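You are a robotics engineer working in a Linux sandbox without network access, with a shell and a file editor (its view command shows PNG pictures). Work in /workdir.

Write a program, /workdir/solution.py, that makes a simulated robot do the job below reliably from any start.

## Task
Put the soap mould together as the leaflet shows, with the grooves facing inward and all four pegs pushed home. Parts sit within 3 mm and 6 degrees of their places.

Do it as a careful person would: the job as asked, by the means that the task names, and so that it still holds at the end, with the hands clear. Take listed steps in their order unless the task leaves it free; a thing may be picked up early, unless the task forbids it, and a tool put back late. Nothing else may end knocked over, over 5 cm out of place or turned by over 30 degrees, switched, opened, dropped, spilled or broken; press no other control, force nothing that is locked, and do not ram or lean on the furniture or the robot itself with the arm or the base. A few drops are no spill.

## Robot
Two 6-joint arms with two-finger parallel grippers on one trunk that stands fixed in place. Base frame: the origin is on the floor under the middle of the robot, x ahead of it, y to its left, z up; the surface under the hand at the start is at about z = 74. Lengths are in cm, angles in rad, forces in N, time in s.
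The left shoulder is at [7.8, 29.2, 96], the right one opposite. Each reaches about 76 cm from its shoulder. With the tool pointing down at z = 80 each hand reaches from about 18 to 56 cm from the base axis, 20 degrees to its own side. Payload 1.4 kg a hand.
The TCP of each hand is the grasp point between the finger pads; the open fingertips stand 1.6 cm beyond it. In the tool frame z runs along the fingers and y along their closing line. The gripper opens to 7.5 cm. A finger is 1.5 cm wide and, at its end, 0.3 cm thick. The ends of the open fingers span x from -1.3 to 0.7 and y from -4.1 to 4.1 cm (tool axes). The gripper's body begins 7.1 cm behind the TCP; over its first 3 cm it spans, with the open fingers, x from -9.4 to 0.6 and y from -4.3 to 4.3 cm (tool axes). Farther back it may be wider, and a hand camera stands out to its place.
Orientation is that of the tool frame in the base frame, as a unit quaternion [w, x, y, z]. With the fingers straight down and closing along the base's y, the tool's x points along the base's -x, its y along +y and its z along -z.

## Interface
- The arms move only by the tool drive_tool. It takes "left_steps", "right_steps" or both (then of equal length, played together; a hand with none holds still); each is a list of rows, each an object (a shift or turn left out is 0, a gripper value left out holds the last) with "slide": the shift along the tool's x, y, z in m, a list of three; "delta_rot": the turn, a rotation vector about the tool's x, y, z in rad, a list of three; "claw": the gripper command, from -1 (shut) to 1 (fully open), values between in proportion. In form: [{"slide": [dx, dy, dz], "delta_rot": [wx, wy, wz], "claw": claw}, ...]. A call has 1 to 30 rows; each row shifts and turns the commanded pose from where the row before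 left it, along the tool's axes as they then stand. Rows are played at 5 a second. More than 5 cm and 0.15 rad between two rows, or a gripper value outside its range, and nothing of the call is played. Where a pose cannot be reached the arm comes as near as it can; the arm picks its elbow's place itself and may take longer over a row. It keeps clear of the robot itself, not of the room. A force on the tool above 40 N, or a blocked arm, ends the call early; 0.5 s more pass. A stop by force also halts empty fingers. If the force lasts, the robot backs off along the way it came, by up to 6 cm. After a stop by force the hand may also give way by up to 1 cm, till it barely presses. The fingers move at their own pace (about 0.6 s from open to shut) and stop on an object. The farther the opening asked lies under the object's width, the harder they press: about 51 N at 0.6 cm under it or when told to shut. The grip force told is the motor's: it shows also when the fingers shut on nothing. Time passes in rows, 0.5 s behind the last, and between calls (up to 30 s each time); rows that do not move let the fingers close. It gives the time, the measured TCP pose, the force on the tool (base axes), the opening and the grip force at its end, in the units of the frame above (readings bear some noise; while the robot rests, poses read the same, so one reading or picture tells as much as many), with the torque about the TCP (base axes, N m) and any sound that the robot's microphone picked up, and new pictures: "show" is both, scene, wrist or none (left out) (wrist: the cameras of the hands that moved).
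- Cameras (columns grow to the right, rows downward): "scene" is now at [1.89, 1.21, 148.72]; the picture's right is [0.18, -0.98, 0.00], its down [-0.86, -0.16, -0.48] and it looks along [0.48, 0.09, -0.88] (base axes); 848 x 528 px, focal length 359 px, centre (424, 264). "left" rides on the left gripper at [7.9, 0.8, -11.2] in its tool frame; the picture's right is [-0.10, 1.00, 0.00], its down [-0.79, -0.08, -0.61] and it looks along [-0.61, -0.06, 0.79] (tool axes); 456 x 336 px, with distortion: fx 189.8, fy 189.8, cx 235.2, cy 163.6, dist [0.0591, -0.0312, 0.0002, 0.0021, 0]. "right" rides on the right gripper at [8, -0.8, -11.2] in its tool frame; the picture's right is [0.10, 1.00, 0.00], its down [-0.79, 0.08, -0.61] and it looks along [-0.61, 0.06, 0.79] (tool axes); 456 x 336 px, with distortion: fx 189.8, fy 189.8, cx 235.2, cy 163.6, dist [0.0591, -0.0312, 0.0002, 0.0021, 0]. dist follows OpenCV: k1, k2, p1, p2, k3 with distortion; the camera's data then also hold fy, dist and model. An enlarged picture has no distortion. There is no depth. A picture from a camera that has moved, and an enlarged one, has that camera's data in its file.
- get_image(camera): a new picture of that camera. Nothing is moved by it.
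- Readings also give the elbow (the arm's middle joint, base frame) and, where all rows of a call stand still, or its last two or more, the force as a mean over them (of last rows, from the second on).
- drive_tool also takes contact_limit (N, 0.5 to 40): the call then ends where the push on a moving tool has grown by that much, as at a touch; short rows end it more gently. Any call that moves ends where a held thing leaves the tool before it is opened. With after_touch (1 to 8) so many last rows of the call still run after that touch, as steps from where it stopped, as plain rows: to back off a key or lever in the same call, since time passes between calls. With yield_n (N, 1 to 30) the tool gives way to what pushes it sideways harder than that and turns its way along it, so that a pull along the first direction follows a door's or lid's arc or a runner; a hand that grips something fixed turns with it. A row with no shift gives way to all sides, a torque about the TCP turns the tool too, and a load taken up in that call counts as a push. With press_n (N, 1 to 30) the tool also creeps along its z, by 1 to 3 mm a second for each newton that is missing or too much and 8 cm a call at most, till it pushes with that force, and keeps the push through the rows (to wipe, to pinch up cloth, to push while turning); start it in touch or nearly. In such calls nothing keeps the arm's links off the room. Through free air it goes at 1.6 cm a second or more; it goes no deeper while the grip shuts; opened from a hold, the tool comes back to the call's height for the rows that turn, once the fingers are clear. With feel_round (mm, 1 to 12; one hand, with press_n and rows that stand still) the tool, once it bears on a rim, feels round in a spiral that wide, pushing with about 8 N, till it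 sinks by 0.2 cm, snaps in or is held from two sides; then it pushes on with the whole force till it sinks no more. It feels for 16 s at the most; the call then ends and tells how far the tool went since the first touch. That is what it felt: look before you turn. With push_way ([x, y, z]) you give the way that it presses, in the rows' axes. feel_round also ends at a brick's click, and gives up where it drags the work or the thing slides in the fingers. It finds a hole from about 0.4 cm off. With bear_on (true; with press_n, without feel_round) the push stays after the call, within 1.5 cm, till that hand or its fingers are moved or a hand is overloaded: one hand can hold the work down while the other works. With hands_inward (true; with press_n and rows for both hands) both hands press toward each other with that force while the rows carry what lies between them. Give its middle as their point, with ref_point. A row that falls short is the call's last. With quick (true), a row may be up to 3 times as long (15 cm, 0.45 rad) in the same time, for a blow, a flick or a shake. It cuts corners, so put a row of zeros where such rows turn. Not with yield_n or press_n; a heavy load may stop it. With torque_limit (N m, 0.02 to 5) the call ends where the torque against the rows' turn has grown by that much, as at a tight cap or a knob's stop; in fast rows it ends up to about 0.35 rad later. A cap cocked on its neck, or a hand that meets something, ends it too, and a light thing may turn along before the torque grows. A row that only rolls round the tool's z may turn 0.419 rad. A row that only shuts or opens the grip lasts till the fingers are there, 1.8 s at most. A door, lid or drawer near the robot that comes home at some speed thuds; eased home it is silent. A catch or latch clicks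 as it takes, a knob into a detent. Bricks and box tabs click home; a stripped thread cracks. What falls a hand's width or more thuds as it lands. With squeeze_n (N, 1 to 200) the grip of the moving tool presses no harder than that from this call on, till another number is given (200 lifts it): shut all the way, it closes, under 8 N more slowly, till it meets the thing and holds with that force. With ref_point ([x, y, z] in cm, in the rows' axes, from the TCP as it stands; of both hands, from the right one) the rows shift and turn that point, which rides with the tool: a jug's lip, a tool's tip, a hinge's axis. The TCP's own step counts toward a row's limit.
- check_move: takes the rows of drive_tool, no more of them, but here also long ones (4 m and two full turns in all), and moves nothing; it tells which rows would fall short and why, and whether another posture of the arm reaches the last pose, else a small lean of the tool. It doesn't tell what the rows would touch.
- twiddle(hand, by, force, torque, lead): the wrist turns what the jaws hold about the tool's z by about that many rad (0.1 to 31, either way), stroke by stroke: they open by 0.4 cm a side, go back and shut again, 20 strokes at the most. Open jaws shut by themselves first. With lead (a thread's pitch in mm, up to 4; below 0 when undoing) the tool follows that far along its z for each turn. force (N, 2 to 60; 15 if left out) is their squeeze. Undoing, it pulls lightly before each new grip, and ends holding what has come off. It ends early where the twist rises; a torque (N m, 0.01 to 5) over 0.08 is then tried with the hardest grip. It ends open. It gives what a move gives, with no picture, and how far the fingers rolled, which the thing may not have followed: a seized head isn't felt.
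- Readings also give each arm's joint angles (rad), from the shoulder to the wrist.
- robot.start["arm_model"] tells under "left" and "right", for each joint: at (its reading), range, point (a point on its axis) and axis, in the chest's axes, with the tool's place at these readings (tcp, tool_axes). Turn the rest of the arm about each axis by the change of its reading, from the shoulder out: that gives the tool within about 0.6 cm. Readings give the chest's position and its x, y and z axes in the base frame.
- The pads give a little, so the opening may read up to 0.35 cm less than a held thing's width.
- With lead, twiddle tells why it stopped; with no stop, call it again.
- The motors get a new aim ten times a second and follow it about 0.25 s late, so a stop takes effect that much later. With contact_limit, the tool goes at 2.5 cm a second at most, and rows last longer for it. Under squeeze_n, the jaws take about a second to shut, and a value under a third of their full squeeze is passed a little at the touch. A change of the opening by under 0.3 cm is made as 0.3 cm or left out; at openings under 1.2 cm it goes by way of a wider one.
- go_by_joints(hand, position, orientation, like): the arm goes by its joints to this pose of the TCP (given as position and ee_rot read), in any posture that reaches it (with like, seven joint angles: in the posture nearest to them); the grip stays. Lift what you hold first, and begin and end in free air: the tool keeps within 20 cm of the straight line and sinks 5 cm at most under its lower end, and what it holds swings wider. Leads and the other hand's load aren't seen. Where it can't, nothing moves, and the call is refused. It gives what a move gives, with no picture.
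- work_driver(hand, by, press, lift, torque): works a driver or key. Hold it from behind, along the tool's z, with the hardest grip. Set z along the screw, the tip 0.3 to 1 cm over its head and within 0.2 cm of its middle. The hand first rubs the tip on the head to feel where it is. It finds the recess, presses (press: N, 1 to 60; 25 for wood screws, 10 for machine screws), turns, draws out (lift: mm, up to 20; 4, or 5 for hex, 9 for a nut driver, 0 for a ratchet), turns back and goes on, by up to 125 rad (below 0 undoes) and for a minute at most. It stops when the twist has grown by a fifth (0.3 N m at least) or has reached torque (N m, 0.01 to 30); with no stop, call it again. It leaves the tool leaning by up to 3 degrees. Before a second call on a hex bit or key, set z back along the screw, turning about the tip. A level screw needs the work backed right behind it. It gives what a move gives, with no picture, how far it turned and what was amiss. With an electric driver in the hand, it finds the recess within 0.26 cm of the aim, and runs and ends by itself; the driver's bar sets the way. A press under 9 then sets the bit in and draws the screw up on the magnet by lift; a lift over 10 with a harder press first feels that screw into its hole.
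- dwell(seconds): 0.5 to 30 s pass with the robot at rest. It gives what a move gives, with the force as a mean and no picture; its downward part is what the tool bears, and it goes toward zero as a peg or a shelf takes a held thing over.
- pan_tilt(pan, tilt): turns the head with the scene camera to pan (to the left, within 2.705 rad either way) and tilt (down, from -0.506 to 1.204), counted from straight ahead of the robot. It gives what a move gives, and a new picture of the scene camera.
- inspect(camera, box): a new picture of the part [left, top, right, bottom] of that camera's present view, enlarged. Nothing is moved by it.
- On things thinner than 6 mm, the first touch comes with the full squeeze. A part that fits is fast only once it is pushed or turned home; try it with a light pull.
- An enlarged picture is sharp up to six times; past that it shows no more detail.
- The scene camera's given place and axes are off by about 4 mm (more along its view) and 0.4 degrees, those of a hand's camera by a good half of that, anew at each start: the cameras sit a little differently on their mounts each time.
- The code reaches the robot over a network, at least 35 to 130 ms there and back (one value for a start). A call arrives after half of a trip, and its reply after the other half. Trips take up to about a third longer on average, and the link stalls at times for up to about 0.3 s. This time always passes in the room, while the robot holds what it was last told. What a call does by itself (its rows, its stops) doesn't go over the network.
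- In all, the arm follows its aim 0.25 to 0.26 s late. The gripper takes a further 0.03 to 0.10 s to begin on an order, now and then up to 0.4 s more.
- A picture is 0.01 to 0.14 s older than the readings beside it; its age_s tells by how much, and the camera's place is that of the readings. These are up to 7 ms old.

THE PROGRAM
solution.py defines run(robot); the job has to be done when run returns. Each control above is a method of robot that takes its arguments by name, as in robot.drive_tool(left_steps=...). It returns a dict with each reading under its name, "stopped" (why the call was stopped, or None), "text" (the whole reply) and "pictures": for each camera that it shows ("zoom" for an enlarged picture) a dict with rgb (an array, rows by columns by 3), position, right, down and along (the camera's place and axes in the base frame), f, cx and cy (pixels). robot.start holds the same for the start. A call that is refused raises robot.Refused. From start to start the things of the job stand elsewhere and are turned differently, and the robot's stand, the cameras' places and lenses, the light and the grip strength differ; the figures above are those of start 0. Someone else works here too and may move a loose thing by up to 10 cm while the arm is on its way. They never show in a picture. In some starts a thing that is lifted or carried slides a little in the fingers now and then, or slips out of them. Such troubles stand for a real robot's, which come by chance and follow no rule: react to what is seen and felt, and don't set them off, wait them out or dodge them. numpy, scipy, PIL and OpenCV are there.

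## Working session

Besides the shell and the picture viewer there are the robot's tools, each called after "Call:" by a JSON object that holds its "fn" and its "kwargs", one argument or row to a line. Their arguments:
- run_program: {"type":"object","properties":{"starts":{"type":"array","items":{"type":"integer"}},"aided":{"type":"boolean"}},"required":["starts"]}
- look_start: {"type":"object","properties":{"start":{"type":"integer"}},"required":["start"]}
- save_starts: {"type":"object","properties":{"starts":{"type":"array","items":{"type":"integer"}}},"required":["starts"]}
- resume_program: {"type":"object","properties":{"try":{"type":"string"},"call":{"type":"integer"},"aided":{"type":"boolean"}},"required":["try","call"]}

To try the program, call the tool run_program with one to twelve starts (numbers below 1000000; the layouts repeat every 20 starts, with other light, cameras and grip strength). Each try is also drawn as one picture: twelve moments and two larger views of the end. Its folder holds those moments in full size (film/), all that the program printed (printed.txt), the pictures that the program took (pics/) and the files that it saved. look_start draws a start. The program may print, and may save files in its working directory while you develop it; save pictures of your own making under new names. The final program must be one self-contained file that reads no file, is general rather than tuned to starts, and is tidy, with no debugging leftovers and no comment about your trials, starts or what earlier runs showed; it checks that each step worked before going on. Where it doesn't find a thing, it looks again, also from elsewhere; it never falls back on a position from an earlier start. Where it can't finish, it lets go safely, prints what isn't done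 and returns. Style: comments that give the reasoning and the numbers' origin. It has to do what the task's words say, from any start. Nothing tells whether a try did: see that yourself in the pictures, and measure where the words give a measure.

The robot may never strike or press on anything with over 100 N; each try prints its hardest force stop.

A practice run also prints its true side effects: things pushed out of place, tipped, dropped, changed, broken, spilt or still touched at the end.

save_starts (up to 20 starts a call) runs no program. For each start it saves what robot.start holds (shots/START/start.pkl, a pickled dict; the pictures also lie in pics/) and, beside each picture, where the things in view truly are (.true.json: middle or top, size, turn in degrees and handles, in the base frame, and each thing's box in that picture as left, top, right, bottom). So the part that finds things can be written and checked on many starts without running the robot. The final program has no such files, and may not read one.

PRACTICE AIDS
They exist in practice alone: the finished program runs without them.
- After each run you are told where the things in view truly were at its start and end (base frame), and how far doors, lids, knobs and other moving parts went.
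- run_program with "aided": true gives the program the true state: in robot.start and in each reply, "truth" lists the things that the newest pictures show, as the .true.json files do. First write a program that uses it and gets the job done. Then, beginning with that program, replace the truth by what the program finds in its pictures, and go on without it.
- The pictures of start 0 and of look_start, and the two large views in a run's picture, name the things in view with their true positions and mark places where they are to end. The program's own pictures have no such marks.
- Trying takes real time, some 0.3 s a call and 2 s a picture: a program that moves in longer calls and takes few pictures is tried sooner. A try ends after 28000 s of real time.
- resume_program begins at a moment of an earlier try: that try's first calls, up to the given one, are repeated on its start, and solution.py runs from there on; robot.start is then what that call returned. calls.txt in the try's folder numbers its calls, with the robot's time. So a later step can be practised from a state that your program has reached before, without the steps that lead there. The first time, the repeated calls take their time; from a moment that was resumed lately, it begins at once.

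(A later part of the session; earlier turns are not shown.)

```bash
cd /workdir && cat src/f_arm.py src/g_world.py
```

```text
# ---------------------------------------------------------------------------
# One arm. Its readings come from the motors and are some degrees off, so the
# class keeps the last error that a camera showed and takes goals as true poses.
# ---------------------------------------------------------------------------

class Trouble(Exception):
    """A step did not go as planned."""


FULL_OPENING = 7.5


def camera_pose(picture):
    u, _, v = np.linalg.svd(np.c_[picture["right"], picture["down"], picture["along"]])
    return pose(picture["position"], u @ v)


class Arm:
    ROW_CM, ROW_RAD = 3.5, 0.13     # a little under the limits of drive_tool

    def __init__(self, robot, side):
        self.robot, self.side = robot, side
        self.sign = 1 if side == "left" else -1
        self.hand = Node(side + " hand", np.eye(4), PALM)
        self.fingers = [Node("finger", np.eye(4), FINGERS[s], self.hand) for s in BOTH]
        self.grasp = Node("grasp", np.eye(4), parent=self.hand)     # a load rides on this point between the pads
        self.links = [Node("link", np.eye(4), shape) for shape in (UPPER_LINK, FOREARM_LINK, WRIST)]
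        self.error, self.unseen = np.eye(4), 100.0
        self.load = self.grip = self.reading = None
        self.note(robot.start)
        self.aim, self.trim = self.reading, np.zeros(6)
        self.picture = robot.start["pictures"][side]
        self.mount = inv(self.reading) @ camera_pose(self.picture)
        self.camera = Node(side + " camera", self.mount, parent=self.hand)
        self.table, self.acquainted = None, False

    @property
    def body(self):
        return [self.hand] + self.fingers + self.links

    @property
    def lost_load(self):
        """The soft pads make the opening read up to 0.35 cm less than the width of what they hold."""
        return self.load is not None and self.gap < self.grip.width - min(0.45, 0.6 * self.grip.width)

    def _wrist(self, T):
        """The frame in which the error of the readings changes least: at the wrist, facing along the arm."""
        W = np.zeros_like(T) + np.eye(4)
        W[..., :3, 3] = T[..., :3, 3] - T[..., :3, :3] @ WRIST_TO_TCP
        W[..., :3, 0] = unit((W[..., :3, 3] - ARM_ROOT[self.side]) * [1, 1, 0])
        W[..., :3, 1] = np.cross(UP, W[..., :3, 0])
        return W

    def truly(self, reading):
        W = self._wrist(reading)
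        return W @ self.error @ inv(W) @ reading

    def reading_for(self, T, rounds=3):
        """The reading at which the hand truly has the pose T; T may be an array of poses."""
        reading = T
        for _ in range(rounds):
            W = self._wrist(reading)
            reading = W @ inv(self.error) @ np.linalg.inv(W) @ T
        return reading

    def joints_for(self, T):
        return joints_for(self.side, self.reading_for(T, 1))

    def note(self, reply):
        """Take over the readings of a reply."""
        w, x, y, z = reply[self.side + "_ee_rot"]
        reading = pose(reply[self.side + "_position"], Rotation.from_quat([x, y, z, w]).as_matrix())
        if self.reading is not None:
            self.unseen += np.dot(apart(self.reading, reading), [1, 20])
        self.reading = reading
        j = reply[self.side + "_joint angles"]
        self.joints = np.array([j[0], j[1], j[3], j[4], j[5] - np.pi / 2, j[6]]) * np.where([1, 0, 0, 0, 1, 1], -self.sign, 1)
        self.gap, self.force = reply[self.side + "_finger_gap"], np.array(reply[self.side + "_ft_force"])
        self.hand.local = self.truly(reading)
        for s, node in zip(BOTH, self.fingers):
            node.local = pose([0, s * self.gap / 2, 0])
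        for node, frame in zip(self.links, arm_frames(self.side, self.joints)):
            node.local = frame

    def seen(self):
        """The hand's frame has just been measured: keep the error that this shows."""
        W = self._wrist(self.reading)
        self.error, self.unseen = inv(W) @ self.hand.pose @ inv(self.reading) @ W, 0.0

    def doubt(self):
        """How far the hand may lie from where it is believed; this grows as it moves unseen."""
        share = min(self.unseen / 100, 1)
        return np.repeat([0.12 + 0.85 * share, (0.4 + 2.4 * share) * DEG], 3)

    def play(self, poses, opening=None, **options):
        """Drive through poses given as readings. Returns why the arm stopped early, if it did."""
        for first in range(0, len(poses), 30):
            rows = []
            for T in poses[first:first + 30]:
                step = own_step(self.aim, T)
                rows.append({"slide": (step[:3] / 100).tolist(), "delta_rot": step[3:].tolist()})
                if opening is not None:
                    rows[-1]["claw"] = float(np.clip(2 * opening / FULL_OPENING - 1, -1, 1))
                self.aim = T
            reply = self.robot.drive_tool(**{self.side + "_steps": rows}, **options)
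            self.note(reply)
            stopped = reply["stopped"] or next((line for line in reply if "out of reach" in line), None)
            if stopped:
                # The robot then commands the pose at which it stands.
                self.aim, self.trim = self.reading, np.zeros(6)
                return stopped
        return None

    def spaced(self, along, row_cm=ROW_CM):
        """Poses along a curve from 0 to 1, starting and ending gently, as few as the row limits allow."""
        count = 1
        while True:
            share = np.linspace(0, 1, count + 1)
            poses = [along(s) for s in (share + share**2 * (3 - 2 * share)) / 2]
            worst = (np.array([apart(a, b) for a, b in zip(poses, poses[1:])]) / [row_cm, self.ROW_RAD]).max()
            if worst <= 1:
                return poses[1:]
            count = max(count + 1, int(count * worst))

    def straight(self, start, goal, row_cm=ROW_CM):
        step = step_between(start, goal)
        return self.spaced(lambda share: nudged(start, step * share), row_cm)

    def swung(self, start, goal):
        """Poses between two sets of joint angles; unlike a straight line they are all within reach."""
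        return self.spaced(lambda share: tool_pose(self.side, start + (goal - start) * share))

    def command_for(self, T):
        return nudged(self.reading_for(T), self.trim)

    def move(self, *goals, row_cm=1.0, **options):
        """Move in straight lines through true poses."""
        poses = [self.aim]
        for goal in goals:
            poses += self.straight(poses[-1], self.command_for(goal), row_cm)
        return self.play(poses[1:], **options)

    def learn_sag(self):
        """Call with the hand free. Each move ends some 0.5 mm off at random, so only a part of the lag is lasting."""
        lag = step_between(self.reading, self.aim)
        if np.linalg.norm(lag[:3]) < 0.7:
            self.trim += 0.35 * (lag - self.trim)

    def set_opening(self, opening):
        return self.play([self.aim] * 2, opening)
# ---------------------------------------------------------------------------
# What is known of the table: the parts, the seats that can take them, and the
# looks that keep this up to date. The head stays still, so its camera is the
# reference for all places.
# ---------------------------------------------------------------------------

def doubt_of(cm, deg):
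    """Spreads along and about a frame's own axes; each argument is one number or three."""
    return np.r_[np.broadcast_to(cm, 3), np.broadcast_to(deg, 3) * DEG]


def flat_doubt(cm, deg):
    """Spreads of a thing that stands on a level face."""
    return doubt_of([cm, cm, 0.001], [0.01, 0.01, deg])


class Part(Node):
    def __init__(self, kind, number=None):
        super().__init__(kind if number is None else f"{kind} {number}", np.eye(4), SHAPES[kind])
        self.kind, self.seat, self.found = kind, None, False

    @property
    def plainness(self):
        """How plainly its edges show beside those of the other things; a peg is dark, round and mostly shaded."""
        return 0.4 if self.kind == "peg" else 1.0

    @property
    def turns(self):
        """Turns about the upright axis that leave the part as it was."""
        return {"end board": [0.0], "side board": [0.0], "peg": np.arange(24) * 15 * DEG}.get(self.kind, [0.0, np.pi])


class Seat:
    """A place for one kind of part. Drawn out along `way` by `depth`, the part is just clear of it."""

    def __init__(self, name, kind, parent, local, depth=0.0, way=UP, holders=()):
        self.name, self.kind, self.parent, self.local = name, kind, parent, local
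        self.depth, self.way, self.holders, self.part = depth, np.array(way, float), holders, None

    @property
    def nominal(self):
        return self.local if self.parent is None else self.parent.pose @ self.local

    @property
    def pose(self):
        """The nominal pose, following the boards that hold the part wherever their play has put them."""
        T = self.nominal
        holders = [seat for seat in self.holders if seat.part is not None]
        if not holders:
            return T
        x = np.array([apply(inv(T), seat.nominal[:3, 3])[0] * (len(holders) > 1) for seat in holders])
        shifts = np.array([apply(inv(T) @ seat.part.pose @ inv(seat.nominal) @ T, [at, 0, 3]) - [at, 0, 3]
                           for seat, at in zip(holders, x)])
        return T @ pose(shifts.mean(0) * [1, 1, 0], rot_z(shifts[:, 1] @ x / (x @ x + 1e-9)))

    @property
    def sideways(self):
        return not self.way[2]

    def short_by(self, part):
        """How far the farther end of a part is from home; a side board is judged at the height of its holes."""
        reach = 7.4 if part.kind == "end board" else part.shape.bounds[1, 0]
        ends = apply(inv(self.pose) @ part.pose, [[s * reach, 0, 2.5 * self.sideways] for s in BOTH])
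        return (ends @ self.way).max()

    def take(self, part):
        part.ride_on(self.parent)
        self.part, part.seat = part, self

    def release(self):
        self.part.ride_on(None)
        self.part.seat = None
        self.part = None


def mould_seats(base):
    """The seats of the mould, step by step as on the leaflet."""
    def seat(kind, x, y, z, quarters, depth, holders=(), way=UP):
        return Seat(f"{kind} at ({x:.0f}, {y:.0f})", kind, base, pose([x, y, z], rot_z(quarters * np.pi / 2)),
                    depth, way, holders)

    floor = BASE_TOP - POCKET_DEPTH
    ends = [seat("end board", s * END_X, 0, floor, s, POCKET_DEPTH) for s in BOTH]
    sides = [seat("side board", 0, s * SIDE_Y, BASE_TOP, 1 + s, 3.6, ends, way=[0, -1, 0]) for s in BOTH]
    pegs = [seat("peg", s * END_X, t * PEG_Y, BASE_TOP, 1 + t, TENON_TOP - POCKET_DEPTH, [end])
            for s, end in zip(BOTH, ends) for t in BOTH]
    longs = [seat("long divider", 0, y, BASE_TOP, 0, 5.0, ends) for y in LONG_Y]
    shorts = [seat("short divider", x, 0, BASE_TOP, 1, 5.0, sides) for x in SHORT_X]
    battens = [seat("batten", 0, s * DOWEL_Y, floor + 5.58, 0, 1.62, ends) for s in BOTH]
    return [ends, sides, pegs, longs, shorts, battens]


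# The level faces by which each thing is looked for: length, width, height above the table, material, and where
# the thing's own frame may lie relative to the face. Racks show best by the dividers in them.
CUES = {
    "base": [(33, 23, BASE_TOP, RED_WOOD, [pose()])],
    "long rack": [(24.6, 0.5, RACK_FLOOR + 5, WHITE, [pose([0, -y, 0]) for y in LONG_SLOTS]),
                  (14, 7.4, 1.95, RACK_WOOD, [pose()])],
    "short rack": [(15.4, 0.5, RACK_FLOOR + 5, WHITE, [pose([0, -y, 0]) for y in SHORT_SLOTS]),
                   (14.3, 10, 1.95, RACK_WOOD, [pose(R=rot_z(np.pi / 2))])],
    "side board": [(31, 1.4, 5, BROWN_WOOD, [pose()])],
    "end board": [(22, 1.8, 4.8, PALE_WOOD, [pose()]), (14.8, 1.8, 5.58, PALE_WOOD, [pose()])],
    "batten": [(29, 2, 1.3, DARK_WOOD, [pose()])],
    "peg block": [(14, 3.6, BLOCK_TOP, RACK_WOOD, [pose(R=rot_z(np.pi / 2))])],
}
# Where the grooves of a board notch its top: places along it, distance from the middle, height.
NOTCHES = {"end board": (LONG_Y, 0.7, 5.58), "side board": (SHORT_X, 0.5, 5.0)}


def groove_sign(board, views):
    """Positive where the notches show on the side on which the board's pose has them, else negative."""
    places, y, z = NOTCHES[board.kind]
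    marked = np.zeros(2)
    for view in views:
        for k, side in enumerate(BOTH):
            points = [[[x + along, side * y, z] for along in (-0.8, 0, 0.8)] for x in places]
            uv = view.pixels(apply(board.pose, points))[0]
            if view.shows(uv).all():
                before, notch, after = np.moveaxis(tint_of(view.colours(uv)) * [1, 3, 2], 1, 0)
                marked[k] += np.minimum(*np.linalg.norm([notch - before, notch - after], axis=2)).mean()
    return (marked[1] - marked[0]) / (marked.sum() + 0.05)


class World:
    HEAD = 0.12, 1.0        # pan and tilt from which the whole table shows
    TILES = [(x, y, 77) for x in (35, 66) for y in (-32, 15, 62)]
    BORNE_OUT = 0.3         # a thing in its true place has a support of 0.4 to 0.7, one in a false place under 0.25

    def __init__(self, robot):
        self.robot = robot
        self.arms = [Arm(robot, side) for side in ("left", "right")]
        self.base = Part("base")
        self.stands = [Part(kind) for kind in ("long rack", "short rack", "peg block")]
        self.steps = mould_seats(self.base)
        self.parts = [Part(step[0].kind, k + 1) for step in self.steps for k in range(len(step))]
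        self.slots = []
        for stand, kind, slots, floor, depth in zip(
                self.stands, ("long divider", "short divider", "peg"), (LONG_SLOTS, SHORT_SLOTS, SHORT_SLOTS),
                (RACK_FLOOR, RACK_FLOOR, BLOCK_FLOOR), (1.95, 1.95, BLOCK_TOP)):
            for y, part in zip(slots, self.of_kind(kind)):
                self.slots.append(Seat(f"{stand.kind} at {y:.0f}", kind, stand, pose([0, y, floor]), depth - floor))
                part.pose = self.slots[-1].pose
                self.slots[-1].take(part)
        self.head = self.picture = self.table = self.map = None
        self.from_edge = self.from_other = np.full((1, 1), 99.0)
        self.levelled = False

    def of_kind(self, kind):
        return [part for part in self.parts if part.kind == kind]

    def group(self, thing):
        """A thing and all that rides on it."""
        return [other for other in [self.base] + self.stands + self.parts if thing in other.chain()]

    def play_in(self, thing, share=1.0):
        """Doubts about the parts in a stand. Its slots are 2.4 mm too wide, so a jolt leaves a divider leaning by 10
        degrees; its holes let a peg lean by 6."""
        return {part: share * (doubt_of([0.07, 0.07, 0.02], [3, 3, 0.01]) if part.kind == "peg" else
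                               doubt_of([0.15, 0.08, 0.02], [6, 0.1, 0.4]))
                for part in self.parts if part.parent is thing and thing in self.stands}

    def things(self):
        """All parts and stands whose places are known."""
        return [thing for thing in [self.base] + self.stands + self.parts
                if thing.chain()[-1] in [arm.hand for arm in self.arms] or thing.chain()[-1].found]

    def bodies(self):
        return self.things() + [node for arm in self.arms for node in arm.body]

    # -- pictures -----------------------------------------------------------

    def turn_head(self):
        self.picture = self.robot.pan_tilt(pan=self.HEAD[0], tilt=self.HEAD[1])["pictures"]["scene"]
        self.head = Node("head camera", camera_pose(self.picture))
        self.table = table_tint(self.picture["rgb"])

    def _enlarge(self, name, picture, camera, point, zoom):
        height, width = picture["rgb"].shape[:2]
        half = np.array([width, height]) / (2 * zoom)
        local = apply(inv(camera.pose), point)
        middle = local[:2] / max(local[2], 1) * picture["f"] + [picture["cx"], picture["cy"]]
        middle = np.clip(middle, half, [width, height] - half)
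        box = np.r_[middle - half, middle + half].round().astype(int).tolist()
        return self.robot.inspect(camera=name, box=box)["pictures"]["zoom"]

    def head_view(self, point, f):
        """An enlarged picture from the head, centred on a point, with about this focal length."""
        picture = self._enlarge("scene", self.picture, self.head, point, min(f / self.picture["f"], 6))
        camera = Node("zoom", inv(camera_pose(self.picture)) @ camera_pose(picture), parent=self.head)
        table = table_tint(picture["rgb"])
        return View(picture, camera, self.table if table is None else table, self.bare)

    def hand_view(self, arm, point=(0, 0, 0), zoom=1.0):
        picture = self._enlarge(arm.side, arm.picture, arm.camera, point, zoom)
        camera = Node("zoom", inv(arm.reading @ arm.mount) @ camera_pose(picture), parent=arm.camera)
        table = table_tint(picture["rgb"]) if zoom == 1 else None
        arm.table = next(tint for tint in (table, arm.table, self.table) if tint is not None)
        return View(picture, camera, arm.table, self.bare)

    # -- surveys ------------------------------------------------------------

    def fit_alone(self, thing, views, cm, deg, starts=1):
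        """Fit a thing that stands on the table, with what rides on it. Returns its support."""
        group = self.group(thing)
        views = [view for view in views if view.shows(view.pixels(thing.pose[:3, 3])[0], 10)]
        if not views:
            return 0.0
        others = [other for other in self.bodies() if other not in group]
        # Until the head camera's place is refined, the table may seem a few millimetres too high or low.
        doubt = flat_doubt(cm, deg) if self.levelled else doubt_of([cm, cm, 0.3], [0.3, 0.3, deg])
        fit = Fit(views, group, group + others, {thing: doubt, **self.play_in(thing)}, starts, rounds=3, spacing=7)
        support, count = fit.support()
        return support * min(count / 30, 1)

    def overlaps(self, thing):
        """Whether a thing in its present pose would be inside another one."""
        core = apply(thing.pose, thing.shape.bounds.mean(0) + np.outer(np.linspace(-0.3, 0.3, 7), [1, 0, 0])
                     * np.ptp(thing.shape.bounds, axis=0))
        return any(other.shape.gap(apply(inv(other.pose), core)).min() < 0.2
                   for other in self.things() if thing not in other.chain())

    def search(self, thing, table_map):
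        """Look for a thing all over the table, among the places that no other thing takes up."""
        group = self.group(thing)
        best, kept = 0.0, [node.local for node in group]
        last = kept
        for *face, frames in CUES.get(thing.kind, []):
            tried = 0
            for place in table_map.rectangles(*face):
                if best > 1.5 * self.BORNE_OUT or tried > 5:
                    break
                for frame in frames:
                    for node, local in zip(group, last):
                        node.local = local
                    # What rides on a thing tells its ends apart; it will not have been turned right round.
                    thing.pose = min((place @ pose(R=rot_z(turn)) @ frame for turn in thing.turns),
                                     key=lambda T: apart(T, thing.pose)[1])
                    if not self.overlaps(thing):
                        tried += 1 / len(frames)
                        support = self.fit_alone(thing, table_map.views, 0.6, 1.5, starts=12)
                        if support > best and not self.overlaps(thing):
                            best, kept = support, [node.local for node in group]
        for node, local in zip(group, kept):
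            node.local = local
        thing.found = best > self.BORNE_OUT
        if thing.kind in NOTCHES and groove_sign(thing, table_map.views) < 0:
            thing.pose = thing.pose @ pose(R=rot_z(np.pi))

    def search_all(self, table_map):
        for thing in self.loose():
            if not thing.found:
                self.search(thing, table_map)
                log("search", thing.name, thing.found, thing.pose[:3, 3], yaw_of(thing.pose) / DEG)

    def refind(self, thing, cm, deg):
        """Find a thing that has been shifted by hand to about its present pose."""
        views = [self.head_view(thing.pose[:3, 3], 1100)]
        if self.fit_alone(thing, views, cm, deg, starts=60) < self.BORNE_OUT:
            raise Trouble(f"the {thing.name} is not where it should have slid to")

    def loose(self):
        """The things that stand on the table by themselves, the large ones first."""
        things = [thing for thing in [self.base] + self.stands + self.parts if thing.parent is None]
        return sorted(things, key=lambda thing: [*CUES, thing.kind].index(thing.kind))

    def survey(self):
        """Find everything anew that is no longer in its last known place. The arms must be out of the way."""
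        self.map = TableMap([self.head_view(point, 1100) for point in self.TILES])
        for thing in self.loose():
            thing.found = thing.found and self.fit_alone(thing, self.map.views, 0.3, 1, starts=8) > self.BORNE_OUT
        self.search_all(self.map)
        if not self.levelled:
            self.level()
            self.search_all(self.map)
        self.chart()

    def examine(self):
        """Measure the mounted parts one by one. Those that are gone leave their seats; returns those not home."""
        mounted, proud = self.group(self.base)[1:], []
        views = [self.head_view(apply(self.base.pose, [s * 7.5, t * 5.5, 5]), 2200)
                 for s, t in itertools.product(BOTH, BOTH) if mounted]
        self.fit_alone(self.base, views, 0.1, 0.4)
        for part in mounted:
            seat = part.seat
            part.pose = seat.pose
            doubt = doubt_of([0.07, 0.3, 0.02], [1, 0.1, 1]) if seat.sideways else doubt_of([0.06, 0.05, 0.3], [0.7, 1, 0.2])
            for share in (1, 4):
                # The wide search is only for a part that the narrow one does not find.
                support, count = Fit(views, [part], self.bodies(), {part: doubt * share}, starts=20 * share).support()
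                if support > 0.2 * part.plainness:
                    break
            log("examined", part.name, support, count, seat.short_by(part), own_step(seat.pose, part.pose))
            if support < 0.15 * part.plainness and count > 10:
                seat.release()
                part.found = False
            elif seat.short_by(part) > 0.2:
                proud.append(part)
        return proud

    def level(self):
        """Everything stands on the table, which fixes the head camera's height and lean."""
        found = [thing for thing in self.loose() if thing.found]
        if len(found) < 4:
            raise Trouble("too few of the parts show on the table")
        eye = self.head.pose[:3, 3]
        for thing in found:
            p = thing.pose[:3, 3]
            thing.pose = pose(eye + (p - eye) * (TABLE_Z - eye[2]) / (p[2] - eye[2]), rot_z(yaw_of(thing.pose)))
        doubts = {thing: flat_doubt(0.5, 1) for thing in found}
        Fit(self.map.views, self.things(), self.bodies(), {self.head: doubt_of(0.4, 0.4), **doubts}, rounds=5)
        self.map.layers.clear()
        self.levelled = True

    def chart(self):
        """Chart the table top in cells of 1 cm: how far each is from its edge and from things that are no parts."""
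        step = self.map.PX
        xy = self.map.xy[::step, ::step]
        tint = cv2.blur(self.map.tints(0), (step, step))[::step, ::step]
        green = (abs(tint - [-0.3, 0, 0]) < [0.55, 0.085, 0.12]).all(-1) & self.map.tints(0)[::step, ::step].any(-1)
        eye = self.head.pose[:3, 3]
        rays = unit(np.dstack([xy, np.full(xy.shape[:2], TABLE_Z)]).reshape(-1, 3) - eye)
        hidden = look_along(eye, rays, self.bodies())[1].reshape(green.shape)
        parts = ((hidden != TABLE) & (hidden != ROBOT)).astype(np.uint8)
        # The table's legs are green too, but narrow.
        top = cv2.morphologyEx(green | cv2.dilate(parts, np.ones((3, 3))), cv2.MORPH_OPEN, np.ones((9, 9)),
                               borderValue=0)
        _, labels, sizes, _ = cv2.connectedComponentsWithStats(top)
        outline = cv2.convexHull(np.argwhere(labels == 1 + sizes[1:, -1].argmax())[:, ::-1])
        top = cv2.fillConvexPoly(np.zeros_like(top), outline, 1)
        bare = cv2.medianBlur(green.astype(np.uint8), 3)
        other = top & (1 - cv2.dilate(bare | (hidden != TABLE), np.ones((3, 3))))
        other = cv2.dilate(cv2.medianBlur(other, 3), np.ones((3, 3)))
        self.from_edge, self.from_other = (cv2.distanceTransform(free, cv2.DIST_L2, 5) for free in (top, 1 - other))

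    def bare(self, points):
        return (self.charted(self.from_edge, points) > 0) & (self.charted(self.from_other, points) > 0)

    def charted(self, chart, points):
        cell = np.clip((points[..., :2] - TableMap.LOW).round().astype(int), 0, np.array(chart.shape) - 1)
        return chart[cell[..., 0], cell[..., 1]]
```

```bash
cd /workdir && cat src/h_plan.py src/j_job.py
```

```text
# ---------------------------------------------------------------------------
# Planning: which arm takes a part with which grip, and where the part is set
# down on the way if no one grip serves at both ends.
# ---------------------------------------------------------------------------

class Grip:
    """The hand's pose in a part's frame. `point` of the part comes to lie at `pad` of the tool; `room` is left
    between the part and each open finger."""

    def __init__(self, point, heading, pitch, width, cost, room=0.7, pad=(-0.3, 0, 0.6), rough=False):
        R = downward(heading, pitch * DEG)
        self.pose, self.pad = pose(point - R @ pad, R), pad
        self.width, self.opening, self.rough = width, width + 2 * room, rough
        self.name = f"at {point[0]:.0f}, heading {heading / DEG:.0f}, pitch {pitch}"
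        # At a pitch of 10 degrees the wrist is right above the fingertips, and a push bends it least.
        self.cost = cost + ((pitch - 10) / 25) ** 2


def backed_off(T, share=1.0):
    """Where an open hand waits before it takes the pose T: its tips are then a centimetre above the part."""
    return shifted(T, share * (UP * 1.2 - T[..., :3, 2] * 2.0))


@functools.lru_cache
def grips_for(kind):
    pitches = range(-20, 46, 5)
    if kind == "peg":
        return [Grip([0, 0, 6.5], 0, pitch, 1.6, 0, room=1.0) for pitch in range(0, 51, 5)]
    (_, _, _), (_, half, top) = SHAPES[kind].bounds
    top, span = {"end board": (5.58, 4), "short divider": (5, 1.2), "long divider": (5, 6)}.get(kind, (top, 10))
    grips = []
    for heading in [0, np.pi] if kind in NOTCHES else [0]:
        for x, pitch in itertools.product(np.linspace(-span, span, 5 if span < 5 else 11), pitches):
            # A batten is so low that the lowest corner of the fingertips has to stay 0.25 cm above its underside.
            lowest = np.cos(pitch * DEG) + max(0.97 * np.sin(pitch * DEG), -0.09 * np.sin(pitch * DEG))
            grips.append(Grip([x, 0, max(top - 0.9, lowest + 0.25)], heading, pitch, 2 * half, (x / 4) ** 2,
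                              room=1.2 if "divider" in kind else 0.7))
    if kind == "end board":
        # A dowel can be taken from any side, and so at full stretch. That is only to bring the board nearer.
        for s, heading, pitch in itertools.product(BOTH, np.arange(0, 360, 15) * DEG, (30, 40, 45, 50)):
            grips.append(Grip([s * DOWEL_Y, 0, 6.45], heading, pitch, 0.84, 6, pad=(0.1, 0, 1.15), rough=True))
    return grips


class Obstacles:
    """Things that a hand or its load must keep clear of; with `built`, also the mould as it will stand."""

    def __init__(self, world, without=(), built=False):
        self.world = world
        if built:
            without = list(without) + [part for part in world.parts if part.kind != "batten"]
        self.things = [(inv((thing.seat or thing).pose), thing.shape) for thing in world.things() if thing not in without]
        if built:
            self.things += [(inv(seat.nominal), SHAPES[seat.kind]) for step in world.steps[:-1] for seat in step]
        self.points = np.vstack([apply(np.linalg.inv(T), shape.points) for T, shape in self.things])

    def gap(self, points):
        """Least distance of the points from the things and the table."""
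        least = points[:, 2].min() - TABLE_Z
        for T, shape in self.things:
            own = apply(T, points)
            near = own[((own > shape.bounds[0] - 2) & (own < shape.bounds[1] + 2)).all(1)]
            least = shape.gap(near).min(initial=least)
        return least

    def room_for_hand(self, T, opening):
        """Clearance of a hand, the space between its fingers included. The rough palm needs 0.5 cm more."""
        own = apply(inv(T), self.points)
        own = own[(abs(own[:, 1]) < 7) & (own[:, 2] < 3) & (abs(own[:, 0]) < 12)]
        folded = np.c_[own[:, 0], np.maximum(abs(own[:, 1]) - opening / 2, 0.14), own[:, 2]]
        tips = FINGERS[1].vertices + [0, opening / 2, 0]
        tips, palm = apply(T, np.vstack([tips, tips * [1, -1, 1]])), apply(T, PALM.vertices)
        outline = np.vstack([tips, palm])
        from_other = self.world.charted(self.world.from_other, outline[outline[:, 2] < TABLE_Z + 20]).min(initial=9)
        return min(FINGERS[1].gap(folded).min(initial=9), PALM.gap(own[own[:, 2] < -3]).min(initial=9) - 0.5,
                   self.gap(tips), self.gap(palm) - 0.5, from_other - 0.5)

    def room_for_part(self, T, shape):
        own = apply(inv(T), self.points)
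        near = own[((own > shape.bounds[0] - 2) & (own < shape.bounds[1] + 2)).all(1)]
        return min(shape.gap(near).min(initial=9), self.gap(apply(T, shape.vertices)))


def spare_seats(world, part):
    """Free places where a part stands safely for a while. Dividers and pegs need a slot or a hole."""
    if part.kind in CUES:
        return free_places(world, part)
    return [seat for seat in world.slots + sum(world.steps, [])
            if seat.kind == part.kind and seat.part is None and seat.parent.found]


def free_places(world, part):
    """Places with room for a part on the table; an end board may also stand on the middle of the base."""
    low, high = part.shape.bounds
    line = np.outer(np.linspace(low[0], high[0], 15), [1, 0, 0])
    others = np.vstack([apply(thing.pose, thing.shape.points) for thing in world.things()
                        if thing not in (part, world.base)])
    tree, to_base, seats = cKDTree(others[:, :2]), inv(world.base.pose), []
    for x, y, yaw in itertools.product(range(24, 62, 3), range(-45, 66, 3), np.arange(0, 360, 30) * DEG):
        T = pose([x, y, TABLE_Z], rot_z(yaw))
        points = apply(T, line)
        on_base = abs(apply(to_base, points))[:, :2]
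        if part.kind == "end board" and (on_base[2:-2] < [END_X - 2.5, 10]).all():
            T[2, 3] += BASE_TOP
        elif (on_base < [16.5 + 2.5, 11.5 + 2.5]).all(1).any() or world.charted(world.from_edge, points).min() < 2.5:
            continue
        if world.charted(world.from_other, points).min() > 4 and tree.query(points[:, :2])[0].min() > 3:
            seats.append(Seat(f"a free place at ({x}, {y})", part.kind, None, T))
    return seats


Hop = collections.namedtuple("Hop", "part arm grip start seat turn cost")


class Planner:
    """Finds the cheapest way for a part into a seat. Costs stand for awkwardness: grips off the middle, a leaning
    hand, joints near their ends, and every setting down."""

    HOP_COST = 4.0

    def __init__(self, world, part, goal, margin=0.4, built=False):
        self.world, self.part, self.margin = world, part, margin
        self.obstacles = Obstacles(world, [part], built)
        held = [(arm, arm.grip) for arm in world.arms if arm.load is part]
        self.holds = held + [(arm, grip) for arm in world.arms for grip in grips_for(part.kind)]
        here = part.seat or Seat("its place", part.kind, None, part.pose)
        self.seats, self.costs, self.checked = [], np.zeros((0, len(part.turns), len(self.holds))), set()
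        self._add([here, goal])
        if held:
            # The first hop has to do with the grip that it is held in.
            self.costs[0] = np.inf
            self.costs[0, 0, 0] = 0
            self.checked.add((0, 0, 0))

    def _add(self, seats):
        turns = np.array([pose(R=rot_z(turn)) for turn in self.part.turns])
        places = np.array([seat.pose for seat in seats])
        drawn = np.array([T[:3, :3] @ seat.way * (seat.depth + 0.6) for T, seat in zip(places, seats)])
        costs = np.zeros((len(seats), len(turns), len(self.holds)))
        for k, (arm, grip) in enumerate(self.holds):
            hands = places[:, None] @ turns @ grip.pose
            margin = np.min([joint_margin(arm.joints_for(T))
                             for T in (hands, shifted(hands, drawn[:, None]), backed_off(hands))], axis=0)
            costs[..., k] = np.where(margin > 0.03, (np.maximum(0.35 - margin, 0) / 0.17) ** 2 + grip.cost / 2, np.inf)
            if grip.rough:
                costs[[seat.depth > 0 for seat in seats], :, k] = np.inf
        self.seats, self.costs = self.seats + seats, np.concatenate([self.costs, costs])

    def _clear(self, seat, turn, hold):
        grip, seat = self.holds[hold][1], self.seats[seat]
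        T = seat.pose @ pose(R=rot_z(self.part.turns[turn])) @ grip.pose
        if PALM.gap(apply(inv(grip.pose), self.part.shape.points)).min() < 0.8:
            return False
        # Heights are known better than places, so the hand is tried a little higher than it goes.
        return all(self.obstacles.room_for_hand(at, grip.opening) > self.margin
                   for at in (shifted(T, UP * (self.margin - 0.1)), backed_off(T, 0.5), backed_off(T)))

    def _cheapest(self):
        """Cost and stops (seat, turn, hold) of the cheapest route from the first seat to the second."""
        turn, cost = self.costs.argmin(1), self.costs.min(1)
        reached = np.where(np.arange(len(cost)) == 0, 0.0, np.inf)
        routes, best = [[]] * len(cost), (np.inf, [])
        for _ in range(3):
            taken = reached[:, None] + cost
            source = taken.argmin(0)
            brought = taken.min(0) + cost + self.HOP_COST
            hold, reached = brought.argmin(1), brought.min(1)
            routes = [routes[source[h]] + [(source[h], turn[source[h], h], h), (s, turn[s, h], h)]
                      for s, h in enumerate(hold)]
            best = min(best, (reached[1], routes[1]), key=lambda found: found[0])
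        return best

    def _solve(self):
        while True:
            total, stops = self._cheapest()
            if total == np.inf:
                return total, []
            blocked = [stop for stop in stops if stop not in self.checked and not self._clear(*stop)]
            if not blocked:
                return total, stops
            self.checked.update(set(stops) - set(blocked))
            self.costs[tuple(np.transpose(blocked))] = np.inf

    def route(self, relays=True):
        """The hops of the best route, each with the cost of the whole; none if there is no way."""
        total, stops = self._solve()
        if relays and total > 2.5 * self.HOP_COST:
            spare = [seat for seat in spare_seats(self.world, self.part) if seat is not self.seats[1]]
            if spare:
                self._add(spare)
                total, stops = self._solve()
        return [Hop(self.part, *self.holds[hold], self.part.turns[first], self.seats[seat], self.part.turns[last], total)
                for (_, first, hold), (seat, last, _) in zip(stops[::2], stops[1::2])]


class Pull:
    """Draws a low thing nearer that is out of a grip's reach: the open fingers, which reach farther when they lean
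    outward, go down behind its long side and come back. The hand is at `along` of that side."""

    BEHIND = 0.9        # between the fingers and the thing when they go down
    TIP_HEIGHT = 0.45

    def __init__(self, thing, arm, along, pitch):
        self.thing, self.arm, self.along, self.pitch, self.distance = thing, arm, along, pitch * DEG, 0.0
        self.side = np.sign(apply(inv(thing.pose), ARM_ROOT[arm.side])[1])

    @property
    def way(self):
        return self.thing.pose[:3, 1] * self.side

    def hand(self, drawn=0.0):
        """The hand's pose when the fingers have come this far beyond their first touch."""
        _, half, height = self.thing.shape.bounds[1]
        R = downward(np.arctan2(self.way[1], self.way[0]), self.pitch)
        behind = half + (height - self.TIP_HEIGHT) * np.tan(self.pitch) - drawn
        tip = apply(self.thing.pose, [self.along, -self.side * behind, self.TIP_HEIGHT])
        return pose(tip - R @ [FINGER_FRONT, 0, FINGER_SECTIONS[0][0]], R)

    def outcome(self, drawn):
        """Where the thing slides to. Pulled off its middle it also turns, against friction that acts on average a
        quarter of its length from the middle."""
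        lever = np.sign(self.along) * max(abs(self.along) - FULL_OPENING / 2, 0)
        spread = (self.thing.shape.bounds[1, 0] / 2) ** 2
        T = self.thing.pose
        return nudged(T, np.r_[self.way * spread, 0, 0, self.side * lever] * drawn / (spread + lever**2))

    def extend(self, world, most):
        """Find how far the thing can be drawn. Returns that distance."""
        for_hand, for_thing = Obstacles(world), Obstacles(world, world.group(self.thing))
        start = self.hand(-self.BEHIND)
        if joint_margin(self.arm.joints_for(np.array([start, shifted(start, UP * 3)]))).min() < 0.06 \
                or for_hand.room_for_hand(start, FULL_OPENING) < 0.25:
            return 0.0
        for drawn in np.arange(1, most + 0.1, 0.5):
            hand, T = self.hand(drawn), shifted(self.outcome(drawn), UP)
            if joint_margin(self.arm.joints_for(hand)) < 0.06 or for_thing.room_for_hand(hand, FULL_OPENING) < 0.25 \
                    or for_thing.room_for_part(T, self.thing.shape) < 0.7 \
                    or world.charted(world.from_edge, apply(T, self.thing.shape.vertices)).min() < 1:
                break
            self.distance = drawn
        return self.distance


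def pulls_for(world, thing, most):
    """For each arm and place along the thing, the most upright pull that is worth while."""
    found = []
    for arm, along in itertools.product(world.arms, [0] if thing is world.base else [-12, -9, -6, 0, 6, 9, 12]):
        pulls = (Pull(thing, arm, along, pitch) for pitch in range(15, 51, 5))
        found += itertools.islice((pull for pull in pulls if pull.extend(world, most) >= 2), 1)
    return found
# ---------------------------------------------------------------------------
# The job: the leaflet's steps in their order, and what to do when one fails.
# ---------------------------------------------------------------------------

class Job:
    PATIENCE = 5           # troubles put up with before the job is given up
    BASE_X = 38, 43.5       # with its middle this far ahead, both side boards are in easy reach
    AWKWARD = 12.5          # a batten's route that costs more is worth a pull

    def __init__(self, robot):
        self.robot, self.world = robot, World(robot)
        self.hands = Handling(self.world)
        self.surveyed = self.arranged = False
        self.pulls, self.presses = collections.Counter(), collections.Counter()
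        self.busy_with, self.proud = None, []

    def open_seats(self):
        """The empty seats of the first step that is not finished."""
        empty = ([seat for seat in step if seat.part is None] for step in self.world.steps)
        return next((seats for seats in empty if seats), [])

    def run(self):
        troubles = 0
        while troubles <= self.PATIENCE:
            try:
                if self.advance():
                    return
            except (Trouble, self.robot.Refused) as trouble:
                print("Trouble:", trouble)
                log("TROUBLE", trouble)
                troubles += 1
                self.surveyed = False
        self.give_up()

    def advance(self):
        """Do the next thing. Returns whether the mould is finished."""
        world, hands = self.world, self.hands
        log(self)
        strangers = [arm for arm in world.arms if not arm.acquainted]
        if not self.surveyed:
            self.take_stock()
        elif strangers:
            hands.get_acquainted(strangers[0])
        elif self.proud:
            self.press_home(self.proud[0])
        elif not self.arranged:
            self.arranged = not self.arrange()
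        elif self.open_seats():
            seats = self.open_seats()
            self.next_hop()
            # Each step of the leaflet is checked before the next one covers it.
            self.surveyed, hands.wary = any(seat.part is None for seat in seats), True
        else:
            return True
        return False

    def take_stock(self):
        """Get the hands out of the way and see where everything is."""
        world, hands = self.world, self.hands
        for arm in world.arms:
            if arm.lost_load:
                arm.load.ride_on(None)
                arm.load.found, arm.load = False, None
            if arm.load is None and arm not in hands.parked and arm.gap < 2:
                arm.set_opening(2)
            hands.park(arm)
        if world.head is None:
            world.turn_head()
        world.survey()
        hands.wary = False
        if not world.base.found:
            hands.look_round()
            raise Trouble("the base does not show")
        self.proud = world.examine()
        self.surveyed = True

    # -- bringing things within reach -----------------------------------------

    def batten_cost(self, batten):
        routes = [Planner(self.world, batten, seat, built=True).route(relays=False)
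                  for seat in self.world.steps[-1] if seat.part is None]
        return min([route[0].cost for route in routes if route], default=99)

    def pull_batten(self, batten):
        """Pull a batten to where it is easier to take. Returns whether there was such a pull."""
        here, rated = batten.pose, []
        for pull in pulls_for(self.world, batten, 9) if self.pulls[batten] < 3 else []:
            # The outcome is not certain, so it is rated a centimetre early too.
            costs = []
            for place in [pull.outcome(pull.distance - early) for early in (0, 1)]:
                batten.pose = place
                costs.append(self.batten_cost(batten))
            batten.pose = here
            rated.append((np.mean(costs) + pull.pitch * 3 - pull.distance / 10, pull))
        if rated:
            pull = min(rated, key=lambda found: found[0])[1]
            log("PULL", batten.name, pull.arm.side, pull.along, pull.pitch / DEG, pull.distance, min(r[0] for r in rated))
            self.pulls[batten] += 1
            self.hands.pull(pull)
        return bool(rated)

    def arrange(self):
        """Pull the base or a batten nearer while the mould is not yet in the way. Returns whether one was pulled."""
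        world = self.world
        awkward = [part for part in world.of_kind("batten") if part.found and self.batten_cost(part) > self.AWKWARD]
        ahead = world.base.pose[0, 3]
        if self.pulls[world.base] < 2 and (ahead > self.BASE_X[1] or awkward and not self.pulls):
            pull = max(pulls_for(world, world.base, min(ahead - self.BASE_X[0], 8)), default=None,
                       key=lambda pull: pull.distance - pull.pitch)
            if pull is not None:
                log("PULL base", pull.arm.side, pull.pitch / DEG, pull.distance)
                self.pulls[world.base] += 1
                self.hands.pull(pull)
                return True
        return any(self.pull_batten(batten) for batten in awkward)

    # -- mounting -------------------------------------------------------------

    def best_route(self, parts, seats, margin):
        """The seat that is hardest to serve comes first, while the others are still free to set a part down in."""
        best = [min(filter(None, (Planner(self.world, part, seat, margin).route() for part in parts)),
                    key=lambda route: route[0].cost, default=None) for seat in seats]
        return max(filter(None, best), key=lambda route: route[0].cost, default=None)

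    def next_hop(self):
        world, seats = self.world, self.open_seats()
        held = [arm.load for arm in world.arms if arm.load is not None]
        if self.busy_with is not None and self.busy_with[1].part is None and self.busy_with[0] in world.things():
            parts, seats = [self.busy_with[0]], [self.busy_with[1]]
        else:
            parts = held or [part for part in world.of_kind(seats[0].kind)
                             if part in world.things() and part.parent is not world.base]
        route = self.best_route(parts, seats, 0.4) or self.best_route(parts, seats, 0.15)
        if route is None:
            self.busy_with = None
            if seats[0].kind == "batten" and not held and any(self.pull_batten(part) for part in parts):
                return
            self.hands.look_round()
            raise Trouble(f"no {seats[0].kind} can be brought to its place")
        hop = route[0]
        log("HOP", hop.part.name, hop.arm.side, hop.grip.name, "->", hop.seat.name, hop.cost, len(route))
        self.busy_with = hop.part, route[-1].seat
        if not held:
            self.hands.take(hop)
        self.hands.put(hop)

    def press_home(self, part):
        route = Planner(self.world, part, part.seat).route(relays=False)
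        self.presses[part] += 1
        if not route or self.presses[part] > 2:
            raise Trouble(f"the {part.name} is not home")
        log("PRESS", part.name)
        self.surveyed = False
        self.hands.press_home(route[0]._replace(turn=route[0].start))

    # -- giving up ------------------------------------------------------------

    def set_down(self, part):
        """Stand a held part somewhere safe, or else on the bare table."""
        seats = spare_seats(self.world, part) + free_places(self.world, part) * (part.kind not in CUES)
        routes = (Planner(self.world, part, seat).route(relays=False) for seat in seats)
        for route in itertools.islice(filter(None, routes), 4):
            with contextlib.suppress(Trouble, self.robot.Refused):
                return self.hands.put(route[0])

    def give_up(self):
        for arm in self.world.arms:
            if arm.load is not None and not arm.lost_load:
                self.set_down(arm.load)
            with contextlib.suppress(Trouble, self.robot.Refused):
                self.hands.park(arm)
        undone = [seat.name for seat in sum(self.world.steps, []) if seat.part is None or seat.part in self.proud]
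        print("Not done:", ", ".join(undone) or "the last check of the mould")


def run(robot):
    Job(robot).run()
```

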